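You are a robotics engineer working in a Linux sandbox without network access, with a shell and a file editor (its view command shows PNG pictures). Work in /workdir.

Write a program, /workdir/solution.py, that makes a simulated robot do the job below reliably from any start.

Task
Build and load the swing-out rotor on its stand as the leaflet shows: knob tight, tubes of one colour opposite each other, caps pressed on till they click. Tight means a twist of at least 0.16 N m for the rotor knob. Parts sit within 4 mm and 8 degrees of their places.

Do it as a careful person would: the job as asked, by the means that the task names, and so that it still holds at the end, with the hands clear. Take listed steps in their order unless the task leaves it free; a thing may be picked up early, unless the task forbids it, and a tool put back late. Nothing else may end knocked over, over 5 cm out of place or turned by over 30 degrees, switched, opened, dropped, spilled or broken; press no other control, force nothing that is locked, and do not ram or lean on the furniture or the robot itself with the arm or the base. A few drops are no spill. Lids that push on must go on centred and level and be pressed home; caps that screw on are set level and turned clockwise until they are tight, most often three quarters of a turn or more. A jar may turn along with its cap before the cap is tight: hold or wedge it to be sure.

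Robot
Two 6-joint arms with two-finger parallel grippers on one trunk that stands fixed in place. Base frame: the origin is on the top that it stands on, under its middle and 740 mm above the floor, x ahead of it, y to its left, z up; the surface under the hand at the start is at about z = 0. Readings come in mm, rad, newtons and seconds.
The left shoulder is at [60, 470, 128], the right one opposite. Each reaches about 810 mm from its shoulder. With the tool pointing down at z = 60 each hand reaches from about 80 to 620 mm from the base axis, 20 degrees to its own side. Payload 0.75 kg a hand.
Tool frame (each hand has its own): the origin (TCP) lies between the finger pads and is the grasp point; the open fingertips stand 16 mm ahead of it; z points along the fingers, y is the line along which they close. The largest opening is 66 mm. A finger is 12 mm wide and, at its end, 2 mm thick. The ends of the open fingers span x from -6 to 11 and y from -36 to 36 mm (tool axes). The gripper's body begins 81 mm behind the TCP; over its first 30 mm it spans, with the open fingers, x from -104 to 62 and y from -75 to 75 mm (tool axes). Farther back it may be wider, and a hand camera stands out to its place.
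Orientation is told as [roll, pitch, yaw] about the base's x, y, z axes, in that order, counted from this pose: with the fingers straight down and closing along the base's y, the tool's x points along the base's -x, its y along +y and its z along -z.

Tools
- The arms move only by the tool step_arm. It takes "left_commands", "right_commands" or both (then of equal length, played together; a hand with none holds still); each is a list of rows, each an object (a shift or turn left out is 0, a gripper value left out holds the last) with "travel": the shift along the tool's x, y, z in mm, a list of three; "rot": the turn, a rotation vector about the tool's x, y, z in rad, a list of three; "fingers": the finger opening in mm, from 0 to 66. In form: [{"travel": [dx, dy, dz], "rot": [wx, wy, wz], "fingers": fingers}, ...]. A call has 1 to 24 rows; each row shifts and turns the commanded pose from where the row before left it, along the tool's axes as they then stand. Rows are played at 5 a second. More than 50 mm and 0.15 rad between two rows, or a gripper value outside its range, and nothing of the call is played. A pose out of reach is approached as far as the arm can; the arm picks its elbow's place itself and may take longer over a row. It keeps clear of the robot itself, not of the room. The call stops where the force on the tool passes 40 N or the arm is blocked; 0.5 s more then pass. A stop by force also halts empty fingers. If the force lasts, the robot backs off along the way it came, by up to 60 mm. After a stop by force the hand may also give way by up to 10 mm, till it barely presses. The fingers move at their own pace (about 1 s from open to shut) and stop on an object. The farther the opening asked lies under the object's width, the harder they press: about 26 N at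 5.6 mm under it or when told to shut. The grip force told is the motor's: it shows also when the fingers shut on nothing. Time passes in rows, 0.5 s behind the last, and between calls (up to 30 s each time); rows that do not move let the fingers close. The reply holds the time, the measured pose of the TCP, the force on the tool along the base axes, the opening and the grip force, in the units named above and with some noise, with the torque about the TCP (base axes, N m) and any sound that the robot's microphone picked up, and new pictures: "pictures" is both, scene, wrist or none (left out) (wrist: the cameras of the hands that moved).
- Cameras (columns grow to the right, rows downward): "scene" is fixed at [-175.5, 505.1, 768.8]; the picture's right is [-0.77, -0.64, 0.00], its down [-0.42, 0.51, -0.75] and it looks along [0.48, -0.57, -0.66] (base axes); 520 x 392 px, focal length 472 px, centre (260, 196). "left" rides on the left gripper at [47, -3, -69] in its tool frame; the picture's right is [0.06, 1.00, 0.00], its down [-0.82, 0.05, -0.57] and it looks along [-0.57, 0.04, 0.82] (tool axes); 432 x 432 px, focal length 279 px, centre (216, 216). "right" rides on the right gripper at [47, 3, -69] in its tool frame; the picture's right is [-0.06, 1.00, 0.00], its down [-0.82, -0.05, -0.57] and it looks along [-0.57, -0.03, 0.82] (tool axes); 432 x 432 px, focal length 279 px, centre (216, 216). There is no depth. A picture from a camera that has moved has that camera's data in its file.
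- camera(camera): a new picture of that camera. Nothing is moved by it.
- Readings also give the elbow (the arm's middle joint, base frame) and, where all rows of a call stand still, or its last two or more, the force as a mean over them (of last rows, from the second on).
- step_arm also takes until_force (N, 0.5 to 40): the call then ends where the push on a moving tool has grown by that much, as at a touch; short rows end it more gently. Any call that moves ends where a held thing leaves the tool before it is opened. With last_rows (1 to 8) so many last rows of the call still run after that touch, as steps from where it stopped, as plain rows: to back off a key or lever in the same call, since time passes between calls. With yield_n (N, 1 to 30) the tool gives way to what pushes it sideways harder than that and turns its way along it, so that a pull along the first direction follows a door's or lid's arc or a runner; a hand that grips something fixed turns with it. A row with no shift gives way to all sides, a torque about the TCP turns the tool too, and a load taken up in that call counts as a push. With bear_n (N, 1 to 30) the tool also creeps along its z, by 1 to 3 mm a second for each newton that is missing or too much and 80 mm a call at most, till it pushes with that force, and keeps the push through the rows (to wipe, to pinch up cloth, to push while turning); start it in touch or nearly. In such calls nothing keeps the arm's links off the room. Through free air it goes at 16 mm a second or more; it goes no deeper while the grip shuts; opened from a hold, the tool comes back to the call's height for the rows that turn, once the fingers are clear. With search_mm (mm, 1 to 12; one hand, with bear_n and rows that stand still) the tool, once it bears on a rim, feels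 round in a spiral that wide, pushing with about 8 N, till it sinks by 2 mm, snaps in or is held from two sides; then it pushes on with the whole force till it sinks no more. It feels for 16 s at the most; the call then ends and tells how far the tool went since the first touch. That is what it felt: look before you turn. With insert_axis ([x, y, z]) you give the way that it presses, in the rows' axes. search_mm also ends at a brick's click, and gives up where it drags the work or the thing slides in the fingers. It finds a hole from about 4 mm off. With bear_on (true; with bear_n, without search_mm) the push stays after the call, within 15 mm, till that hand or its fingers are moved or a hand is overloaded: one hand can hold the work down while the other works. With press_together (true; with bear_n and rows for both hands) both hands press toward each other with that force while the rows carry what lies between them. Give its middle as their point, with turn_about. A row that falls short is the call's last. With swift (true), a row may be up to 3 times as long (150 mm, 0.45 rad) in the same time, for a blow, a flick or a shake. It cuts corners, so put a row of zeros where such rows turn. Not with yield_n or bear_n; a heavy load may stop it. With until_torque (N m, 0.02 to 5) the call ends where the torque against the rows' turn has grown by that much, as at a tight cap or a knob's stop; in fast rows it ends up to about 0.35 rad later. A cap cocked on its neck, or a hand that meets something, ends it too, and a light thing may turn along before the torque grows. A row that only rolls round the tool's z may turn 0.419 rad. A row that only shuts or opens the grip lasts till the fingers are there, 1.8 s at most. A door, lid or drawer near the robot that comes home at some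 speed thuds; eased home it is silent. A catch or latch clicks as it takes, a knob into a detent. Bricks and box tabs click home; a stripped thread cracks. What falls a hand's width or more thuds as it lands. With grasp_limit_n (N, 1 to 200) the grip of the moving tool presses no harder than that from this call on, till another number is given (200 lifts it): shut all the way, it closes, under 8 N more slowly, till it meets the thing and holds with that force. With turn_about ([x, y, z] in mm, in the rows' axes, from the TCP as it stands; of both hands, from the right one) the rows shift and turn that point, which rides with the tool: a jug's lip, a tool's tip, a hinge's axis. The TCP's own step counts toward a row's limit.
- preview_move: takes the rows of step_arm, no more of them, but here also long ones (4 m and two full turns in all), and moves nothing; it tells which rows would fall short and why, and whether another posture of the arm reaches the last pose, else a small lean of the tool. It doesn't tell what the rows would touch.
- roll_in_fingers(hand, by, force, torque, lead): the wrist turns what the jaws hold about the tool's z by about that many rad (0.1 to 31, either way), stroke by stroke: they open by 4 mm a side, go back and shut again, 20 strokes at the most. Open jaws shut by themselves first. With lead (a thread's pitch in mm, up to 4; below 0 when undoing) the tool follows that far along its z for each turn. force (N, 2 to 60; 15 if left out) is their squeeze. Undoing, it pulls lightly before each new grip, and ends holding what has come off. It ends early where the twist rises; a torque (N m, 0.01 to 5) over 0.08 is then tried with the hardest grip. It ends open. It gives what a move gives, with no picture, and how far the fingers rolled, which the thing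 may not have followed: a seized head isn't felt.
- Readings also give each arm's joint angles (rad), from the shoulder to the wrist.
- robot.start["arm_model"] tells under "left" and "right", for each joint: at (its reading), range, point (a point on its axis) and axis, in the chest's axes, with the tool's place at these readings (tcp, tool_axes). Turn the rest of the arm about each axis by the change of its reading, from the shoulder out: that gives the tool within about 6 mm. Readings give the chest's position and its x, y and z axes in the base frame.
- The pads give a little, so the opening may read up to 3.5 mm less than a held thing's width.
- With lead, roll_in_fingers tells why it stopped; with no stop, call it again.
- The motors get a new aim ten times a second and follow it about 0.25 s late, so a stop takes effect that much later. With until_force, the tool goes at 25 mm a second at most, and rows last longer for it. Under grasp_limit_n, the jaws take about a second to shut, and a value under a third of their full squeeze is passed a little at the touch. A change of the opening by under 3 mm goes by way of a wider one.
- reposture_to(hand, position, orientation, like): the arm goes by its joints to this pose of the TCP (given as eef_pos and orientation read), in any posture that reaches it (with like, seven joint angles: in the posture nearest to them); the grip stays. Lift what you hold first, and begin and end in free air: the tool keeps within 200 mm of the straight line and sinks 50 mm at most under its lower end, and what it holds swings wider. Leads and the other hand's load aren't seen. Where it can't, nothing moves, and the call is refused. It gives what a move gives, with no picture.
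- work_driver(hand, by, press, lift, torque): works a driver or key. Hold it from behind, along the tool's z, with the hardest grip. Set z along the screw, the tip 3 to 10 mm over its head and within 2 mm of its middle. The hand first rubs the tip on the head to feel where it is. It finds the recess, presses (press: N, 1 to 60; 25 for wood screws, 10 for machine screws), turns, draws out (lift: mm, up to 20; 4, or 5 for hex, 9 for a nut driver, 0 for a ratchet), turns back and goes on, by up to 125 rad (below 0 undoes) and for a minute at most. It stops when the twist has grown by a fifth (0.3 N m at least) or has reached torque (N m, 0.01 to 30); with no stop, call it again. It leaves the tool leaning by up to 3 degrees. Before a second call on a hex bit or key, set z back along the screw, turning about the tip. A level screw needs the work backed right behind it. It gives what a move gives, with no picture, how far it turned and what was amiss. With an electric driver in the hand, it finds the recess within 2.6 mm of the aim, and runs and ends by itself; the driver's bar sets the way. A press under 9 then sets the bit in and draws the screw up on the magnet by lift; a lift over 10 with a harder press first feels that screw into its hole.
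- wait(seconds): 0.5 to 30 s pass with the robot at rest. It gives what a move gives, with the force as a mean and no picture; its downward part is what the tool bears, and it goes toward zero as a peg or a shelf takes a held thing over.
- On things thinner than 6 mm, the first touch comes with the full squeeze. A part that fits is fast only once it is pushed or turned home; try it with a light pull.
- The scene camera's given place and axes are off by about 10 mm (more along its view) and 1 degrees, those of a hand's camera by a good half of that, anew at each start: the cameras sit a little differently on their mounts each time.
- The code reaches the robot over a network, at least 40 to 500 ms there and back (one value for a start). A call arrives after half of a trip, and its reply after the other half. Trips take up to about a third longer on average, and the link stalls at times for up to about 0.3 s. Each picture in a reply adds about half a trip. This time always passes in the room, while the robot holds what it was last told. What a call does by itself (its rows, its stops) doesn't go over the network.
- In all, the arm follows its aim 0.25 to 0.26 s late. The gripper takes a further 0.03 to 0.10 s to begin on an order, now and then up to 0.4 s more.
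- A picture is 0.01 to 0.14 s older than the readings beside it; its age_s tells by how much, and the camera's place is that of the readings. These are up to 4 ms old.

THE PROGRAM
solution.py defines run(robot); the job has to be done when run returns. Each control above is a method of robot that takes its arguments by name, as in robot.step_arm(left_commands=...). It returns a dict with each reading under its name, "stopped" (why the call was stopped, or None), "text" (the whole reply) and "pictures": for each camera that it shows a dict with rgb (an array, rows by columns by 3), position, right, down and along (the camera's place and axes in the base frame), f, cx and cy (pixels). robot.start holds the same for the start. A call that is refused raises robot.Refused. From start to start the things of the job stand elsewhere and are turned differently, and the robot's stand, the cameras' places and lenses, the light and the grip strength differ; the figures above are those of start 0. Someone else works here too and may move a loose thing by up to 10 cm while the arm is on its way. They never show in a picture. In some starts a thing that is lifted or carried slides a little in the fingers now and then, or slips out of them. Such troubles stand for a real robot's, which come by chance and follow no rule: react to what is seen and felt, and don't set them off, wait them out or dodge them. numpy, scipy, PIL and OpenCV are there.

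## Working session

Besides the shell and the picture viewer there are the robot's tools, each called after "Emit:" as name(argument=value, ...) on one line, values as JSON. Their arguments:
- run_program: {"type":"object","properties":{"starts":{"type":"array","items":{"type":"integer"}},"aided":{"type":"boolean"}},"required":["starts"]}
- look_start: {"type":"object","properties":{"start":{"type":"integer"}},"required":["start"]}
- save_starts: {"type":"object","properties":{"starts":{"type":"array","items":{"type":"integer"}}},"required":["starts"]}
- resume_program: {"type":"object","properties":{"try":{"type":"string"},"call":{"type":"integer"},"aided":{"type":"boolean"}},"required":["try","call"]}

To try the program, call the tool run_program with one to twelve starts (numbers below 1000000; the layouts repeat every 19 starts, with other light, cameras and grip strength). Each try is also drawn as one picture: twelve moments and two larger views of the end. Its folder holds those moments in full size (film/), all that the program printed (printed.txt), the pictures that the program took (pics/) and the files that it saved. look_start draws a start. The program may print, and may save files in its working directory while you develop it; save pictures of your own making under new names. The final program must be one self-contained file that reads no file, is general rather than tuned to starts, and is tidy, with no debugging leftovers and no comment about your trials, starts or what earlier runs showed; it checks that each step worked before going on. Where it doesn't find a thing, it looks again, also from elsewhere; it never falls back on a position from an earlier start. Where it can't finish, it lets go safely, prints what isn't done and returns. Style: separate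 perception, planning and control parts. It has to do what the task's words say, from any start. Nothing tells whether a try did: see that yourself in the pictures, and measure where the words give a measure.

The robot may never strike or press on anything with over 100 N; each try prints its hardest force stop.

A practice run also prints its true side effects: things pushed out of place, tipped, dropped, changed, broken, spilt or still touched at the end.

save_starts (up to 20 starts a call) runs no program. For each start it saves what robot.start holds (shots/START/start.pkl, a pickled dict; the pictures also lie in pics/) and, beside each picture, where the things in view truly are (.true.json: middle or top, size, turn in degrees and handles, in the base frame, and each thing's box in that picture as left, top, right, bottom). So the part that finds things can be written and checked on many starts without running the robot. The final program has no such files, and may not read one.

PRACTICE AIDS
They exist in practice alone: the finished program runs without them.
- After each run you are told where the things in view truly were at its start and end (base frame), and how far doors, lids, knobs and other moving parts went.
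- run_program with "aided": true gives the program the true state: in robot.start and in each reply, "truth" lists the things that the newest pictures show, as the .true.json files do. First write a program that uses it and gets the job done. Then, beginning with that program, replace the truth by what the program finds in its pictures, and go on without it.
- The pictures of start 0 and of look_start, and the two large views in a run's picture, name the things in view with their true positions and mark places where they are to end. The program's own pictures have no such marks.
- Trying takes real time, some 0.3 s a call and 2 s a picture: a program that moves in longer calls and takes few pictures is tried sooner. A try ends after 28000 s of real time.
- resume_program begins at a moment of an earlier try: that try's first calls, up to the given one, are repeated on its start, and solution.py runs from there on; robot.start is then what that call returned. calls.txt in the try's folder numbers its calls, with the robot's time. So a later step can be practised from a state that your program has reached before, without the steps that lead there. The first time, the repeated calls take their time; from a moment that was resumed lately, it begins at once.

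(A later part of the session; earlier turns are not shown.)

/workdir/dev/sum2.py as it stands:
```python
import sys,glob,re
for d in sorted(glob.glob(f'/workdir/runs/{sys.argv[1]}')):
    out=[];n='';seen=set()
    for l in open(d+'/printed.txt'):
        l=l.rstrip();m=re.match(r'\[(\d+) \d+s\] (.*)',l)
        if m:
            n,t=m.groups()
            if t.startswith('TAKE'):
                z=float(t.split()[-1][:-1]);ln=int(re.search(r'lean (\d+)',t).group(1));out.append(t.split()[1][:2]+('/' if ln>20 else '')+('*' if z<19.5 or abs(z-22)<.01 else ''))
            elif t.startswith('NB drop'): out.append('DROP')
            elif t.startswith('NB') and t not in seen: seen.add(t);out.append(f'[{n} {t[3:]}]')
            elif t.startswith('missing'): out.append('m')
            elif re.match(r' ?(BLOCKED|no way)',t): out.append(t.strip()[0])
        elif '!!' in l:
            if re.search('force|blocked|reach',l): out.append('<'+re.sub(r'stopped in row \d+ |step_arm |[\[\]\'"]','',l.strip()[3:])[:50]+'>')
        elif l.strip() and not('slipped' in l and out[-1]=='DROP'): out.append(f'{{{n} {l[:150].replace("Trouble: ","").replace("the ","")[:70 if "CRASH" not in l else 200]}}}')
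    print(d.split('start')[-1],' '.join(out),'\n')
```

Emit:
run_program(starts=[83,84,85,86,87,88,89,90,91,92])

```text
start 83: the program ran to its end; ended at 1369 s after 719 calls; force stops 0; side effects: none; picture: runs/022_start83/film.png
truly, at the start (base frame, mm): rotor middle [431.0, 236.0, 19.0], turned 95.0 degrees; brass collar middle [334.0, -6.0, 6.0], turned 40.0 degrees; rotor bucket middle [142.0, -167.0, 45.0], turned -123.0 degrees; tube adapter middle [224.0, -232.0, 50.0], turned 33.0 degrees; red sample tube middle [208.0, 242.0, 65.0], turned -60.0 degrees; rotor bucket middle [217.0, 42.0, 45.0], turned -34.0 degrees; tube adapter middle [395.0, -244.0, 50.0], turned -138.0 degrees; blue sample tube middle [250.0, 169.0, 65.0], turned -60.0 degrees; rotor bucket middle [271.0, -99.0, 45.0], turned -74.0 degrees; tube adapter middle [350.0, -164.0, 50.0], turned -28.0 degrees; red sample tube middle [229.0, 206.0, 65.0], turned -60.0 degrees; rotor bucket middle [232.0, -169.0, 45.0], turned 97.0 degrees; tube adapter middle [318.0, -321.0, 50.0], turned 163.0 degrees; blue sample tube middle [271.0, 133.0, 65.0], turned -60.0 degrees; rotor knob middle [407.0, 25.0, 14.0], turned 123.0 degrees; bucket cap middle [291.0, -463.0, 28.0], turned 21.0 degrees
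truly, at the end (base frame, mm): rotor middle [347.0, -90.0, 95.0], turned 180.0 degrees; brass collar middle [347.0, -90.0, 120.0], turned -129.0 degrees; rotor bucket middle [276.0, -90.0, 65.0], turned 180.0 degrees; tube adapter middle [347.0, -18.0, 74.0], turned -74.0 degrees; red sample tube middle [347.0, -161.0, 90.0], turned -137.0 degrees; rotor bucket middle [348.0, -161.0, 65.0], turned -90.0 degrees; tube adapter middle [276.0, -91.0, 74.0], turned -109.0 degrees; blue sample tube middle [276.0, -91.0, 90.0], turned -166.0 degrees; rotor bucket middle [419.0, -89.0, 65.0], turned 180.0 degrees; tube adapter middle [420.0, -89.0, 74.0], turned -11.0 degrees; red sample tube middle [347.0, -18.0, 90.0], turned -150.0 degrees; rotor bucket middle [347.0, -17.0, 65.0], turned -90.0 degrees; tube adapter middle [348.0, -161.0, 74.0], turned 80.0 degrees; blue sample tube middle [420.0, -88.0, 90.0], turned -64.0 degrees; rotor knob middle [347.0, -90.0, 140.0], turned -131.0 degrees; bucket cap middle [348.0, -161.0, 130.0], turned -174.0 degrees

start 84: the program ran to its end; ended at 1621 s after 744 calls; force stops 0; side effects: none; picture: runs/022_start84/film.png
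truly, at the start (base frame, mm): rotor middle [289.0, 91.0, 19.0], turned 84.0 degrees; brass collar middle [226.0, -40.0, 6.0], turned -3.0 degrees; rotor bucket middle [374.0, -89.0, 45.0], turned -108.0 degrees; tube adapter middle [242.0, -288.0, 50.0], turned 25.0 degrees; red sample tube middle [48.0, 194.0, 65.0], turned -55.0 degrees; rotor bucket middle [115.0, -24.0, 45.0], turned 96.0 degrees; tube adapter middle [236.0, -409.0, 50.0], turned -151.0 degrees; blue sample tube middle [96.0, 125.0, 65.0], turned -55.0 degrees; rotor bucket middle [120.0, -267.0, 45.0], turned -129.0 degrees; tube adapter middle [218.0, -201.0, 50.0], turned 13.0 degrees; red sample tube middle [72.0, 160.0, 65.0], turned -55.0 degrees; rotor bucket middle [329.0, -299.0, 45.0], turned 31.0 degrees; tube adapter middle [230.0, -487.0, 50.0], turned -125.0 degrees; blue sample tube middle [120.0, 91.0, 65.0], turned -55.0 degrees; rotor knob middle [36.0, -89.0, 14.0], turned -5.0 degrees; bucket cap middle [478.0, -347.0, 28.0], turned 156.0 degrees
truly, at the end (base frame, mm): rotor middle [297.0, -90.0, 95.0], turned 89.0 degrees; brass collar middle [297.0, -90.0, 120.0], turned 172.0 degrees; rotor bucket middle [224.0, -90.0, 65.0], turned 179.0 degrees; tube adapter middle [370.0, -89.0, 74.0], turned -96.0 degrees; red sample tube middle [298.0, -19.0, 90.0], turned -115.0 degrees; rotor bucket middle [370.0, -90.0, 65.0], turned 179.0 degrees; tube adapter middle [298.0, -18.0, 74.0], turned 131.0 degrees; blue sample tube middle [370.0, -89.0, 90.0], turned -85.0 degrees; rotor bucket middle [298.0, -18.0, 65.0], turned -90.0 degrees; tube adapter middle [297.0, -162.0, 74.0], turned 151.0 degrees; red sample tube middle [297.0, -163.0, 90.0], turned -53.0 degrees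; rotor bucket middle [297.0, -162.0, 65.0], turned -91.0 degrees; tube adapter middle [225.0, -90.0, 74.0], turned 11.0 degrees; blue sample tube middle [224.0, -90.0, 90.0], turned -80.0 degrees; rotor knob middle [297.0, -90.0, 140.0], turned -135.0 degrees; bucket cap middle [298.0, -18.0, 130.0], turned 112.0 degrees

start 85: the program ran to its end; ended at 1887 s after 843 calls; force stops 0; side effects: none; picture: runs/022_start85/film.png
truly, at the start (base frame, mm): rotor middle [372.0, 141.0, 19.0], turned -5.0 degrees; brass collar middle [246.0, -101.0, 6.0], turned -109.0 degrees; rotor bucket middle [544.0, -528.0, 45.0], turned -70.0 degrees; tube adapter middle [267.0, -515.0, 50.0], turned -10.0 degrees; red sample tube middle [191.0, 116.0, 65.0], turned -114.0 degrees; rotor bucket middle [339.0, -28.0, 45.0], turned 31.0 degrees; tube adapter middle [68.0, -291.0, 50.0], turned -19.0 degrees; blue sample tube middle [157.0, 39.0, 65.0], turned -114.0 degrees; rotor bucket middle [335.0, -198.0, 45.0], turned 22.0 degrees; tube adapter middle [175.0, -354.0, 14.0], turned 104.0 degrees; red sample tube middle [174.0, 78.0, 65.0], turned -114.0 degrees; rotor bucket middle [371.0, -367.0, 45.0], turned -96.0 degrees; tube adapter middle [182.0, -413.0, 50.0], turned -144.0 degrees; blue sample tube middle [140.0, 1.0, 65.0], turned -114.0 degrees; rotor knob middle [454.0, -67.0, 14.0], turned -106.0 degrees; bucket cap middle [416.0, -536.0, 28.0], turned 56.0 degrees
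truly, at the end (base frame, mm): rotor middle [397.0, -140.0, 95.0], turned 0.0 degrees; brass collar middle [397.0, -140.0, 120.0], turned -7.0 degrees; rotor bucket middle [325.0, -141.0, 65.0], turned 1.0 degrees; tube adapter middle [326.0, -141.0, 74.0], turned 167.0 degrees; red sample tube middle [396.0, -70.0, 90.0], turned -134.0 degrees; rotor bucket middle [399.0, -211.0, 65.0], turned -90.0 degrees; tube adapter middle [396.0, -69.0, 74.0], turned -171.0 degrees; blue sample tube middle [327.0, -141.0, 90.0], turned -105.0 degrees; rotor bucket middle [469.0, -140.0, 65.0], turned -180.0 degrees; tube adapter middle [469.0, -140.0, 74.0], turned 120.0 degrees; red sample tube middle [398.0, -212.0, 90.0], turned -134.0 degrees; rotor bucket middle [396.0, -69.0, 65.0], turned 91.0 degrees; tube adapter middle [399.0, -212.0, 74.0], turned -23.0 degrees; blue sample tube middle [468.0, -140.0, 90.0], turned -132.0 degrees; rotor knob middle [397.0, -140.0, 140.0], turned -11.0 degrees; bucket cap middle [325.0, -141.0, 130.0], turned -170.0 degrees

start 86: the program ran to its end; ended at 1449 s after 683 calls; force stops 0; side effects: none; picture: runs/022_start86/film.png
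truly, at the start (base frame, mm): rotor middle [414.0, 173.0, 19.0], turned -88.0 degrees; brass collar middle [308.0, -6.0, 6.0], turned 4.0 degrees; rotor bucket middle [406.0, -6.0, 45.0], turned -35.0 degrees; tube adapter middle [222.0, -97.0, 50.0], turned 141.0 degrees; red sample tube middle [282.0, 202.0, 65.0], turned -119.0 degrees; rotor bucket middle [448.0, -346.0, 45.0], turned -117.0 degrees; tube adapter middle [231.0, -238.0, 50.0], turned 0.0 degrees; blue sample tube middle [241.0, 129.0, 65.0], turned -119.0 degrees; rotor bucket middle [379.0, -195.0, 45.0], turned -147.0 degrees; tube adapter middle [279.0, -375.0, 50.0], turned -8.0 degrees; red sample tube middle [262.0, 166.0, 65.0], turned -119.0 degrees; rotor bucket middle [441.0, -438.0, 45.0], turned 63.0 degrees; tube adapter middle [292.0, -282.0, 50.0], turned 168.0 degrees; blue sample tube middle [220.0, 93.0, 65.0], turned -119.0 degrees; rotor knob middle [474.0, -254.0, 14.0], turned 166.0 degrees; bucket cap middle [147.0, -281.0, 28.0], turned -73.0 degrees
truly, at the end (base frame, mm): rotor middle [397.0, -90.0, 95.0], turned 0.0 degrees; brass collar middle [397.0, -90.0, 120.0], turned 79.0 degrees; rotor bucket middle [398.0, -162.0, 65.0], turned -89.0 degrees; tube adapter middle [469.0, -90.0, 74.0], turned 178.0 degrees; red sample tube middle [397.0, -17.0, 90.0], turned 135.0 degrees; rotor bucket middle [398.0, -17.0, 65.0], turned -90.0 degrees; tube adapter middle [324.0, -91.0, 74.0], turned 119.0 degrees; blue sample tube middle [469.0, -90.0, 90.0], turned -143.0 degrees; rotor bucket middle [469.0, -89.0, 65.0], turned 1.0 degrees; tube adapter middle [398.0, -18.0, 74.0], turned 146.0 degrees; red sample tube middle [397.0, -163.0, 90.0], turned 168.0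 degrees; rotor bucket middle [325.0, -91.0, 65.0], turned -179.0 degrees; tube adapter middle [398.0, -162.0, 74.0], turned 49.0 degrees; blue sample tube middle [323.0, -91.0, 90.0], turned -135.0 degrees; rotor knob middle [397.0, -90.0, 140.0], turned -69.0 degrees; bucket cap middle [398.0, -17.0, 130.0], turned 168.0 degrees

start 87: the program ran to its end; ended at 1325 s after 668 calls; force stops 0; side effects: none; picture: runs/022_start87/film.png
truly, at the start (base frame, mm): rotor middle [410.0, 159.0, 19.0], turned -173.0 degrees; brass collar middle [262.0, -57.0, 6.0], turned -100.0 degrees; rotor bucket middle [169.0, -46.0, 45.0], turned 101.0 degrees; tube adapter middle [628.0, -387.0, 50.0], turned -107.0 degrees; red sample tube middle [263.0, 162.0, 65.0], turned -90.0 degrees; rotor bucket middle [329.0, -323.0, 45.0], turned -54.0 degrees; tube adapter middle [405.0, -349.0, 50.0], turned -19.0 degrees; blue sample tube middle [263.0, 78.0, 65.0], turned -90.0 degrees; rotor bucket middle [433.0, -31.0, 45.0], turned -154.0 degrees; tube adapter middle [388.0, -449.0, 50.0], turned 75.0 degrees; red sample tube middle [263.0, 120.0, 65.0], turned -90.0 degrees; rotor bucket middle [428.0, -210.0, 45.0], turned -136.0 degrees; tube adapter middle [209.0, -439.0, 50.0], turned 108.0 degrees; blue sample tube middle [263.0, 36.0, 65.0], turned -90.0 degrees; rotor knob middle [165.0, 61.0, 14.0], turned -60.0 degrees; bucket cap middle [299.0, -244.0, 28.0], turned -9.0 degrees
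truly, at the end (base frame, mm): rotor middle [397.0, -140.0, 95.0], turned -90.0 degrees; brass collar middle [397.0, -140.0, 120.0], turned -70.0 degrees; rotor bucket middle [397.0, -68.0, 65.0], turned -90.0 degrees; tube adapter middle [468.0, -141.0, 74.0], turned -150.0 degrees; red sample tube middle [395.0, -211.0, 90.0], turned -180.0 degrees; rotor bucket middle [397.0, -211.0, 65.0], turned -90.0 degrees; tube adapter middle [396.0, -211.0, 74.0], turned 133.0 degrees; blue sample tube middle [467.0, -141.0, 90.0], turned -105.0 degrees; rotor bucket middle [469.0, -141.0, 65.0], turned 180.0 degrees; tube adapter middle [325.0, -141.0, 74.0], turned -16.0 degrees; red sample tube middle [396.0, -68.0, 90.0], turned -115.0 degrees; rotor bucket middle [325.0, -140.0, 65.0], turned -1.0 degrees; tube adapter middle [397.0, -68.0, 74.0], turned 33.0 degrees; blue sample tube middle [325.0, -141.0, 90.0], turned -92.0 degrees; rotor knob middle [397.0, -140.0, 140.0], turned -27.0 degrees; bucket cap middle [325.0, -140.0, 130.0], turned 4.0 degrees

start 88: the program ran to its end; ended at 1367 s after 690 calls; force stops 0; side effects: none; picture: runs/022_start88/film.png
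truly, at the start (base frame, mm): rotor middle [414.0, 132.0, 19.0], turned -92.0 degrees; brass collar middle [137.0, 214.0, 6.0], turned 61.0 degrees; rotor bucket middle [374.0, -27.0, 45.0], turned 120.0 degrees; tube adapter middle [183.0, -57.0, 50.0], turned 108.0 degrees; red sample tube middle [265.0, 177.0, 65.0], turned -84.0 degrees; rotor bucket middle [394.0, -322.0, 45.0], turned 0.0 degrees; tube adapter middle [295.0, -241.0, 50.0], turned -154.0 degrees; blue sample tube middle [274.0, 93.0, 65.0], turned -84.0 degrees; rotor bucket middle [229.0, -455.0, 45.0], turned 168.0 degrees; tube adapter middle [181.0, -540.0, 50.0], turned -21.0 degrees; red sample tube middle [269.0, 135.0, 65.0], turned -84.0 degrees; rotor bucket middle [141.0, -255.0, 45.0], turned 30.0 degrees; tube adapter middle [212.0, -341.0, 50.0], turned -151.0 degrees; blue sample tube middle [279.0, 51.0, 65.0], turned -84.0 degrees; rotor knob middle [288.0, -126.0, 14.0], turned -14.0 degrees; bucket cap middle [356.0, -438.0, 28.0], turned -91.0 degrees
truly, at the end (base frame, mm): rotor middle [397.0, -140.0, 95.0], turned 0.0 degrees; brass collar middle [397.0, -140.0, 120.0], turned 65.0 degrees; rotor bucket middle [325.0, -140.0, 65.0], turned 0.0 degrees; tube adapter middle [396.0, -69.0, 74.0], turned 61.0 degrees; red sample tube middle [397.0, -68.0, 90.0], turned -140.0 degrees; rotor bucket middle [396.0, -69.0, 65.0], turned -90.0 degrees; tube adapter middle [325.0, -141.0, 74.0], turned -138.0 degrees; blue sample tube middle [468.0, -142.0, 90.0], turned -116.0 degrees; rotor bucket middle [396.0, -213.0, 65.0], turned 90.0 degrees; tube adapter middle [468.0, -141.0, 74.0], turned 160.0 degrees; red sample tube middle [395.0, -214.0, 90.0], turned -116.0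 degrees; rotor bucket middle [469.0, -141.0, 65.0], turned 180.0 degrees; tube adapter middle [396.0, -214.0, 74.0], turned 89.0 degrees; blue sample tube middle [326.0, -141.0, 90.0], turned -82.0 degrees; rotor knob middle [397.0, -140.0, 140.0], turned 122.0 degrees; bucket cap middle [396.0, -213.0, 130.0], turned 178.0 degrees

start 89: the program ran to its end; ended at 1774 s after 844 calls; force stops 0; side effects: none; picture: runs/022_start89/film.png
truly, at the start (base frame, mm): rotor middle [424.0, 33.0, 19.0], turned -92.0 degrees; brass collar middle [386.0, -263.0, 6.0], turned -43.0 degrees; rotor bucket middle [472.0, -231.0, 45.0], turned 93.0 degrees; tube adapter middle [265.0, -298.0, 50.0], turned 29.0 degrees; red sample tube middle [235.0, 109.0, 65.0], turned -80.0 degrees; rotor bucket middle [118.0, -138.0, 45.0], turned 173.0 degrees; tube adapter middle [343.0, -468.0, 50.0], turned -14.0 degrees; blue sample tube middle [250.0, 26.0, 65.0], turned -80.0 degrees; rotor bucket middle [224.0, -481.0, 45.0], turned -124.0 degrees; tube adapter middle [564.0, -546.0, 50.0], turned 114.0 degrees; red sample tube middle [243.0, 68.0, 65.0], turned -80.0 degrees; rotor bucket middle [324.0, -355.0, 45.0], turned -92.0 degrees; tube adapter middle [461.0, -318.0, 50.0], turned 62.0 degrees; blue sample tube middle [257.0, -15.0, 65.0], turned -80.0 degrees; rotor knob middle [288.0, -197.0, 14.0], turned -139.0 degrees; bucket cap middle [345.0, -576.0, 28.0], turned 42.0 degrees
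truly, at the end (base frame, mm): rotor middle [397.0, -190.0, 95.0], turned -91.0 degrees; brass collar middle [397.0, -190.0, 120.0], turned -54.0 degrees; rotor bucket middle [469.0, -192.0, 65.0], turned -1.0 degrees; tube adapter middle [326.0, -189.0, 74.0], turned -155.0 degrees; red sample tube middle [397.0, -118.0, 90.0], turned -156.0 degrees; rotor bucket middle [326.0, -189.0, 65.0], turned -1.0 degrees; tube adapter middle [397.0, -118.0, 74.0], turned -88.0 degrees; blue sample tube middle [325.0, -189.0, 90.0], turned -141.0 degrees; rotor bucket middle [396.0, -262.0, 65.0], turned -92.0 degrees; tube adapter middle [469.0, -191.0, 74.0], turned -93.0 degrees; red sample tube middle [397.0, -262.0, 90.0], turned -157.0 degrees; rotor bucket middle [397.0, -118.0, 65.0], turned -91.0 degrees; tube adapter middle [397.0, -262.0, 74.0], turned 53.0 degrees; blue sample tube middle [467.0, -191.0, 90.0], turned -137.0 degrees; rotor knob middle [397.0, -190.0, 140.0], turned -112.0 degrees; bucket cap middle [326.0, -189.0, 130.0], turned -19.0 degrees

start 90: the program ran to its end; ended at 1635 s after 801 calls; force stops 0; side effects: none; picture: runs/022_start90/film.png
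truly, at the start (base frame, mm): rotor middle [353.0, 148.0, 19.0], turned -85.0 degrees; brass collar middle [290.0, -2.0, 6.0], turned -98.0 degrees; rotor bucket middle [104.0, -96.0, 45.0], turned 143.0 degrees; tube adapter middle [264.0, -78.0, 50.0], turned 7.0 degrees; red sample tube middle [114.0, 176.0, 65.0], turned -57.0 degrees; rotor bucket middle [223.0, -435.0, 45.0], turned 14.0 degrees; tube adapter middle [356.0, -412.0, 50.0], turned -148.0 degrees; blue sample tube middle [160.0, 105.0, 65.0], turned -57.0 degrees; rotor bucket middle [53.0, -290.0, 45.0], turned -51.0 degrees; tube adapter middle [414.0, -131.0, 50.0], turned -37.0 degrees; red sample tube middle [137.0, 141.0, 65.0], turned -57.0 degrees; rotor bucket middle [419.0, -354.0, 45.0], turned -175.0 degrees; tube adapter middle [411.0, -56.0, 50.0], turned 111.0 degrees; blue sample tube middle [183.0, 70.0, 65.0], turned -57.0 degrees; rotor knob middle [273.0, -188.0, 14.0], turned 122.0 degrees; bucket cap middle [353.0, -175.0, 28.0], turned -7.0 degrees
truly, at the end (base frame, mm): rotor middle [347.0, -90.0, 95.0], turned -180.0 degrees; brass collar middle [347.0, -90.0, 120.0], turned -156.0 degrees; rotor bucket middle [275.0, -90.0, 65.0], turned 180.0 degrees; tube adapter middle [419.0, -91.0, 74.0], turned -176.0 degrees; red sample tube middle [347.0, -19.0, 90.0], turned 4.0 degrees; rotor bucket middle [347.0, -162.0, 65.0], turned -90.0 degrees; tube adapter middle [348.0, -163.0, 74.0], turned 122.0 degrees; blue sample tube middle [420.0, -91.0, 90.0], turned -103.0 degrees; rotor bucket middle [419.0, -91.0, 65.0], turned 180.0 degrees; tube adapter middle [274.0, -91.0, 74.0], turned -23.0 degrees; red sample tube middle [348.0, -164.0, 90.0], turned -99.0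 degrees; rotor bucket middle [346.0, -18.0, 65.0], turned 90.0 degrees; tube adapter middle [346.0, -19.0, 74.0], turned -23.0 degrees; blue sample tube middle [274.0, -91.0, 90.0], turned -73.0 degrees; rotor knob middle [347.0, -90.0, 140.0], turned -14.0 degrees; bucket cap middle [275.0, -90.0, 130.0], turned -97.0 degrees

start 91: the program ran to its end; ended at 1444 s after 729 calls; force stops 0; side effects: none; picture: runs/022_start91/film.png
truly, at the start (base frame, mm): rotor middle [395.0, 153.0, 19.0], turned 3.0 degrees; brass collar middle [165.0, -53.0, 6.0], turned 89.0 degrees; rotor bucket middle [158.0, -159.0, 45.0], turned -147.0 degrees; tube adapter middle [210.0, -268.0, 50.0], turned -31.0 degrees; red sample tube middle [248.0, 174.0, 65.0], turned -87.0 degrees; rotor bucket middle [374.0, -12.0, 45.0], turned -68.0 degrees; tube adapter middle [204.0, -511.0, 50.0], turned -64.0 degrees; blue sample tube middle [252.0, 90.0, 65.0], turned -87.0 degrees; rotor bucket middle [324.0, -117.0, 45.0], turned -157.0 degrees; tube adapter middle [471.0, -307.0, 50.0], turned -119.0 degrees; red sample tube middle [250.0, 132.0, 65.0], turned -87.0 degrees; rotor bucket middle [300.0, -194.0, 45.0], turned -72.0 degrees; tube adapter middle [342.0, -428.0, 50.0], turned -77.0 degrees; blue sample tube middle [254.0, 48.0, 65.0], turned -87.0 degrees; rotor knob middle [287.0, -280.0, 14.0], turned 112.0 degrees; bucket cap middle [253.0, -422.0, 28.0], turned -32.0 degrees
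truly, at the end (base frame, mm): rotor middle [397.0, -140.0, 95.0], turned 90.0 degrees; brass collar middle [397.0, -140.0, 120.0], turned 69.0 degrees; rotor bucket middle [325.0, -141.0, 65.0], turned 180.0 degrees; tube adapter middle [395.0, -212.0, 74.0], turned -166.0 degrees; red sample tube middle [397.0, -68.0, 90.0], turned -133.0 degrees; rotor bucket middle [395.0, -212.0, 65.0], turned 90.0 degrees; tube adapter middle [469.0, -140.0, 74.0], turned -140.0 degrees; blue sample tube middle [468.0, -141.0, 90.0], turned -119.0 degrees; rotor bucket middle [469.0, -139.0, 65.0], turned 180.0 degrees; tube adapter middle [397.0, -69.0, 74.0], turned -105.0 degrees; red sample tube middle [395.0, -213.0, 90.0], turned -116.0 degrees; rotor bucket middle [396.0, -68.0, 65.0], turned 90.0 degrees; tube adapter middle [326.0, -142.0, 74.0], turned 70.0 degrees; blue sample tube middle [326.0, -143.0, 90.0], turned -79.0 degrees; rotor knob middle [397.0, -140.0, 140.0], turned 160.0 degrees; bucket cap middle [396.0, -68.0, 130.0], turned 153.0 degrees

start 92: the program ran to its end; ended at 1496 s after 729 calls; force stops 0; side effects: none; picture: runs/022_start92/film.png
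truly, at the start (base frame, mm): rotor middle [471.0, 183.0, 19.0], turned 100.0 degrees; brass collar middle [282.0, -229.0, 6.0], turned 127.0 degrees; rotor bucket middle [86.0, -142.0, 45.0], turned 84.0 degrees; tube adapter middle [319.0, -159.0, 50.0], turned 79.0 degrees; red sample tube middle [245.0, 215.0, 65.0], turned -58.0 degrees; rotor bucket middle [217.0, -245.0, 45.0], turned 177.0 degrees; tube adapter middle [254.0, -556.0, 50.0], turned -98.0 degrees; blue sample tube middle [290.0, 144.0, 65.0], turned -58.0 degrees; rotor bucket middle [479.0, 27.0, 45.0], turned 158.0 degrees; tube adapter middle [469.0, -98.0, 50.0], turned -156.0 degrees; red sample tube middle [267.0, 179.0, 65.0], turned -58.0 degrees; rotor bucket middle [265.0, -328.0, 45.0], turned -141.0 degrees; tube adapter middle [543.0, -461.0, 50.0], turned 27.0 degrees; blue sample tube middle [312.0, 108.0, 65.0], turned -58.0 degrees; rotor knob middle [399.0, -42.0, 14.0], turned -34.0 degrees; bucket cap middle [452.0, -547.0, 28.0], turned -135.0 degrees
truly, at the end (base frame, mm): rotor middle [397.0, -140.0, 95.0], turned -180.0 degrees; brass collar middle [397.0, -140.0, 120.0], turned 82.0 degrees; rotor bucket middle [399.0, -212.0, 65.0], turned -89.0 degrees; tube adapter middle [395.0, -68.0, 74.0], turned -88.0 degrees; red sample tube middle [396.0, -67.0, 90.0], turned -165.0 degrees; rotor bucket middle [469.0, -141.0, 65.0], turned 179.0 degrees; tube adapter middle [398.0, -212.0, 74.0], turned 117.0 degrees; blue sample tube middle [325.0, -142.0, 90.0], turned -132.0 degrees; rotor bucket middle [395.0, -67.0, 65.0], turned 90.0 degrees; tube adapter middle [325.0, -141.0, 74.0], turned 144.0 degrees; red sample tube middle [397.0, -211.0, 90.0], turned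 -162.0 degrees; rotor bucket middle [325.0, -140.0, 65.0], turned 1.0 degrees; tube adapter middle [468.0, -141.0, 74.0], turned 58.0 degrees; blue sample tube middle [468.0, -142.0, 90.0], turned -102.0 degrees; rotor knob middle [397.0, -140.0, 140.0], turned 161.0 degrees; bucket cap middle [325.0, -140.0, 130.0], turned 90.0 degrees
```

```bash
cd /workdir && cp -r src bak/src_022 && ls && ls bak && wc -l src/*.py && python dev/sum2.py '022*'
```

```text
__pycache__
bak
build.sh
dev
exp
mont.py
pics
runs
shots
solution.py
src
start0
tagm.py
v
src_015
src_016
src_018
src_019
src_021pre
src_022
    18 src/00_head.py
   173 src/10_geometry.py
   305 src/20_shapes.py
    51 src/25_body.py
   144 src/30_views.py
   123 src/35_fitting.py
   163 src/40_calibration.py
   329 src/45_search.py
   247 src/48_scene.py
   457 src/50_planning.py
   197 src/60_control.py
   377 src/65_skills.py
   106 src/70_job.py
  2690 total
83 ad* bu* kn* co* ro co kn bu B bu bu bu ad ad ad ad re re bl re bl ca ca ca ca {717 The rotor is built and loaded.} {717 real 1651 cpu 289 MB 297} 

84 bu* ca* co* ro co B kn bu bu bu bu n ad ad ad ad re bl bl re ca ca {576 cap is not where it was} ca ca ca {742 The rotor is built and loaded.} {742 real 1764 cpu 296 MB 298} 

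85 bu* bu* kn* ro {141 rotor is not where it was} ro co kn bu bu bu bu ad ad/ ad ad bl re re bl ca {647 cap slipped out of fingers} ca ca ca ca {841 The rotor is built and loaded.} {841 real 1838 cpu 319 MB 298} 

86 bu* bu* ro co kn bu bu bu bu ad ad ad ad re bl bl re ca ca [582 lined up badly (4.0 0.3 -22.5)] ca ca {681 The rotor is built and loaded.} {681 real 1596 cpu 260 MB 297} 

87 bu* bu* ro co kn bu bu bu bu ad ad ad ad re bl re bl ca ca B ca ca {666 The rotor is built and loaded.} {666 real 1607 cpu 270 MB 297} 

88 bu* ca* kn* ro co kn bu [257 lined up badly (-3.9 1.4 -19.8)] bu bu bu ad ad ad ad re bl bl re ca {570 cap points another way} ca/* {575 cap points another way} ca ca ca ca {688 The rotor is built and loaded.} {688 real 1594 cpu 286 MB 299} 

89 bu* kn* co* ro {145 fingers missed rotor} ro co kn bu bu {377 bucket slipped out of fingers} bu bu ad ad ad ad bl re re bl ca ca ca ca {842 The rotor is built and loaded.} {842 real 1736 cpu 293 MB 296} 

90 ad* ad* ad* ca* co* ro co kn* kn bu bu bu bu ad ad ad ad re bl bl re ca {615 cap is not where it was} ca ca ca ca {799 The rotor is built and loaded.} {799 real 1764 cpu 310 MB 300} 

91 bu* bu* ro co kn bu bu bu bu ad ad ad ad re bl re bl ca ca {563 cap is not where it was} ca ca ca {727 The rotor is built and loaded.} {727 real 1670 cpu 285 MB 298} 

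92 ad* ad* ca* kn* ro* ro co kn bu bu bu bu ad ad ad ad re re re bl bl ca ca ca ca {727 The rotor is built and loaded.} {727 real 1692 cpu 288 MB 295} 
```

```bash
cd /workdir; cat build.sh; cat dev/shim.py
```

```text
#!/bin/bash
cd /workdir
if [ "$1" = final ]; then cat src/*.py | grep -v '#dbg$' > solution.py; else cat src/*.py $1 dev/shim.py > solution.py; fi
python -m py_compile solution.py && wc -l solution.py


# ---- development shim ----
import pickle as _pk, time as _time, traceback as _tb, zlib as _z
class _Rec:
    def __init__(s,r):
        s._r=r;s.start=r.start;s.Refused=r.Refused;s.f=open('log.pkl','wb');s.n=0;s._dump('start',{},r.start)
    def _dump(s,name,kw,o):
        o=dict(o);P={}
        for k,p in (o.get('pictures') or {}).items():
            p=dict(p);p['rgb']=cv2.imencode('.webp',np.ascontiguousarray(p['rgb']),[cv2.IMWRITE_WEBP_QUALITY,101])[1];P[k]=p
        o['pictures']=P;_pk.dump((name,kw,o),s.f);s.f.flush()
    def __getattr__(s,name):
        def call(**kw):
            _checkpoint(s.n)
            try: o=getattr(s._r,name)(**kw)
            except s.Refused as e:
                print('  !! refused',name,e);raise
            s.n+=1;s._dump(name,kw,o);s.last=o
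            ex=[l[:260] for l in o['text'].split('\n') if not l.startswith(('left_','right_','clock','chest','left joints','right joints','hardest','stops so'))]
            if ex: print('  !!',s.n,name,ex)
            return o
        return call
def note(*a):
    print(f'[{_REC.n} {_time.time()-_T0:.0f}s]',*[' '.join(f'{y:.1f}' for y in x.ravel()).join('()') if isinstance(x,np.ndarray) else f'{x:.2f}' if isinstance(x,float) else str(x).replace('np.float64','') for x in a])
U6=np.array([1,1,1,1/DEG,1/DEG,1/DEG])
def snap(tag,views,shape,pose,others,size=256):
    if not views: return
    p=Part(shape,pose);R=[];others=[o for o in others if o.shape is not shape or norm(o.middle-p.middle)>15]
    for v in views:
        uv,d=v.project(p.middle);h=min(max(p.size*1.2,45)*v.focal/max(d,20),216);uv=np.clip(uv,h,432-h);k=size/2/h
        A=np.array([[k,0,size/2-k*uv[0]],[0,k,size/2-k*uv[1]]])
        im=cv2.warpAffine(v.rgb,A,(size,size),flags=cv2.INTER_CUBIC);im=(255*(im/255.)**.7).astype(np.uint8)
        for q in visible_outline(shape,pose,v,in_the_way(p,others,v))[1]: cv2.circle(im,tuple(np.round((A@np.r_[q,1])*16).astype(int).tolist()),12,(255,0,255),-1,cv2.LINE_AA,4)
        im=im[::-1,::-1,::-1].copy();cv2.putText(im,f'{_REC.n} {tag}',(2,size-4),0,.45,(0,255,255),1,cv2.LINE_AA);R.append(im)
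    cv2.imwrite(f's{_REC.n:04}_{tag}_{shape.name[:3]}.jpg',np.vstack(R))
_JOB=None;_CK=open('state.pkl','wb');_floor=[None]
_init=Job.__init__
def _init2(s,r):
    global _JOB
    _init(s,r);_JOB=s
Job.__init__=_init2
def _checkpoint(n):
    j=_JOB
    if j is None or j.scene.stand is None: return
    ix=lambda p:j.scene.things.index(p) if p in j.scene.things else None
    S=dict(n=n,things=[(p.shape.name,p.pose,ix(p.seat),{k:v for k,v in vars(p).items() if k not in('shape','pose','seat')}) for p in j.scene.things],
      arms=[dict(errors=a.model.errors,told=a.model.told_mount,colour=a.model.table_colour,terms=a.lags.terms,doubt=a.lags.doubt,load=ix(a.load),v={k:getattr(a,k) for k in('way','hold','command','command_known','relabel')}) for a in j.arms])
    if _floor[0] is not j.scene.floor: _floor[0]=j.scene.floor;S['floor']=j.scene.floor.astype(np.int16)
    _pk.dump(S,_CK);_CK.flush()
def _restore(robot,S):
    robot.n=S['n']
    robot.start.setdefault('arm_model',S['start']['arm_model'])
    st=robot.start;robot.start=S['start'];j=Job(robot);robot.start=st
    SH={s.name:s for s in list(globals().values())+list(TUBES) if isinstance(s,Shape)}
    SH["neighbour's patch"]=Shape('np',1,3000,80,[Block((-1000,440,0),(1000,1000,80))],[],'grey',[],opaque=False)
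    j.scene.things[:]=[Part(SH[t[0]],t[1]) for t in S['things']]
    for p,t in zip(j.scene.things,S['things']): p.seat=None if t[2] is None else j.scene.things[t[2]];vars(p).update(t[3])
    j.scene.stand=j.scene.all_of(STAND)[0];j.scene.floor=S['floor']*1.
    for a,d in zip(j.arms,S['arms']):
        a.model.set_errors(d['errors']);a.model.table_colour=d['colour'];a.lags.terms=d['terms'];a.lags.doubt=d['doubt'];a.load=None if d['load'] is None else j.scene.things[d['load']];vars(a).update(d['v']);a._read(st)
    return j
_T0=_time.time()
Job.MOST_TROUBLES=6
np.set_printoptions(suppress=True,linewidth=200)
_run=run
def run(robot):
    global _REC
    _REC=_Rec(robot)
    try: _run(_REC)
    except BaseException as e: print('CRASH',' < '.join(f'{f.name}:{f.lineno}' for f in _tb.extract_tb(e.__traceback__)[::-1]),repr(e))
    print('real',round(_time.time()-_T0),'cpu',round(_time.process_time()),'MB',__import__('resource').getrusage(0).ru_maxrss//1024)
    print(' '*2600)
```

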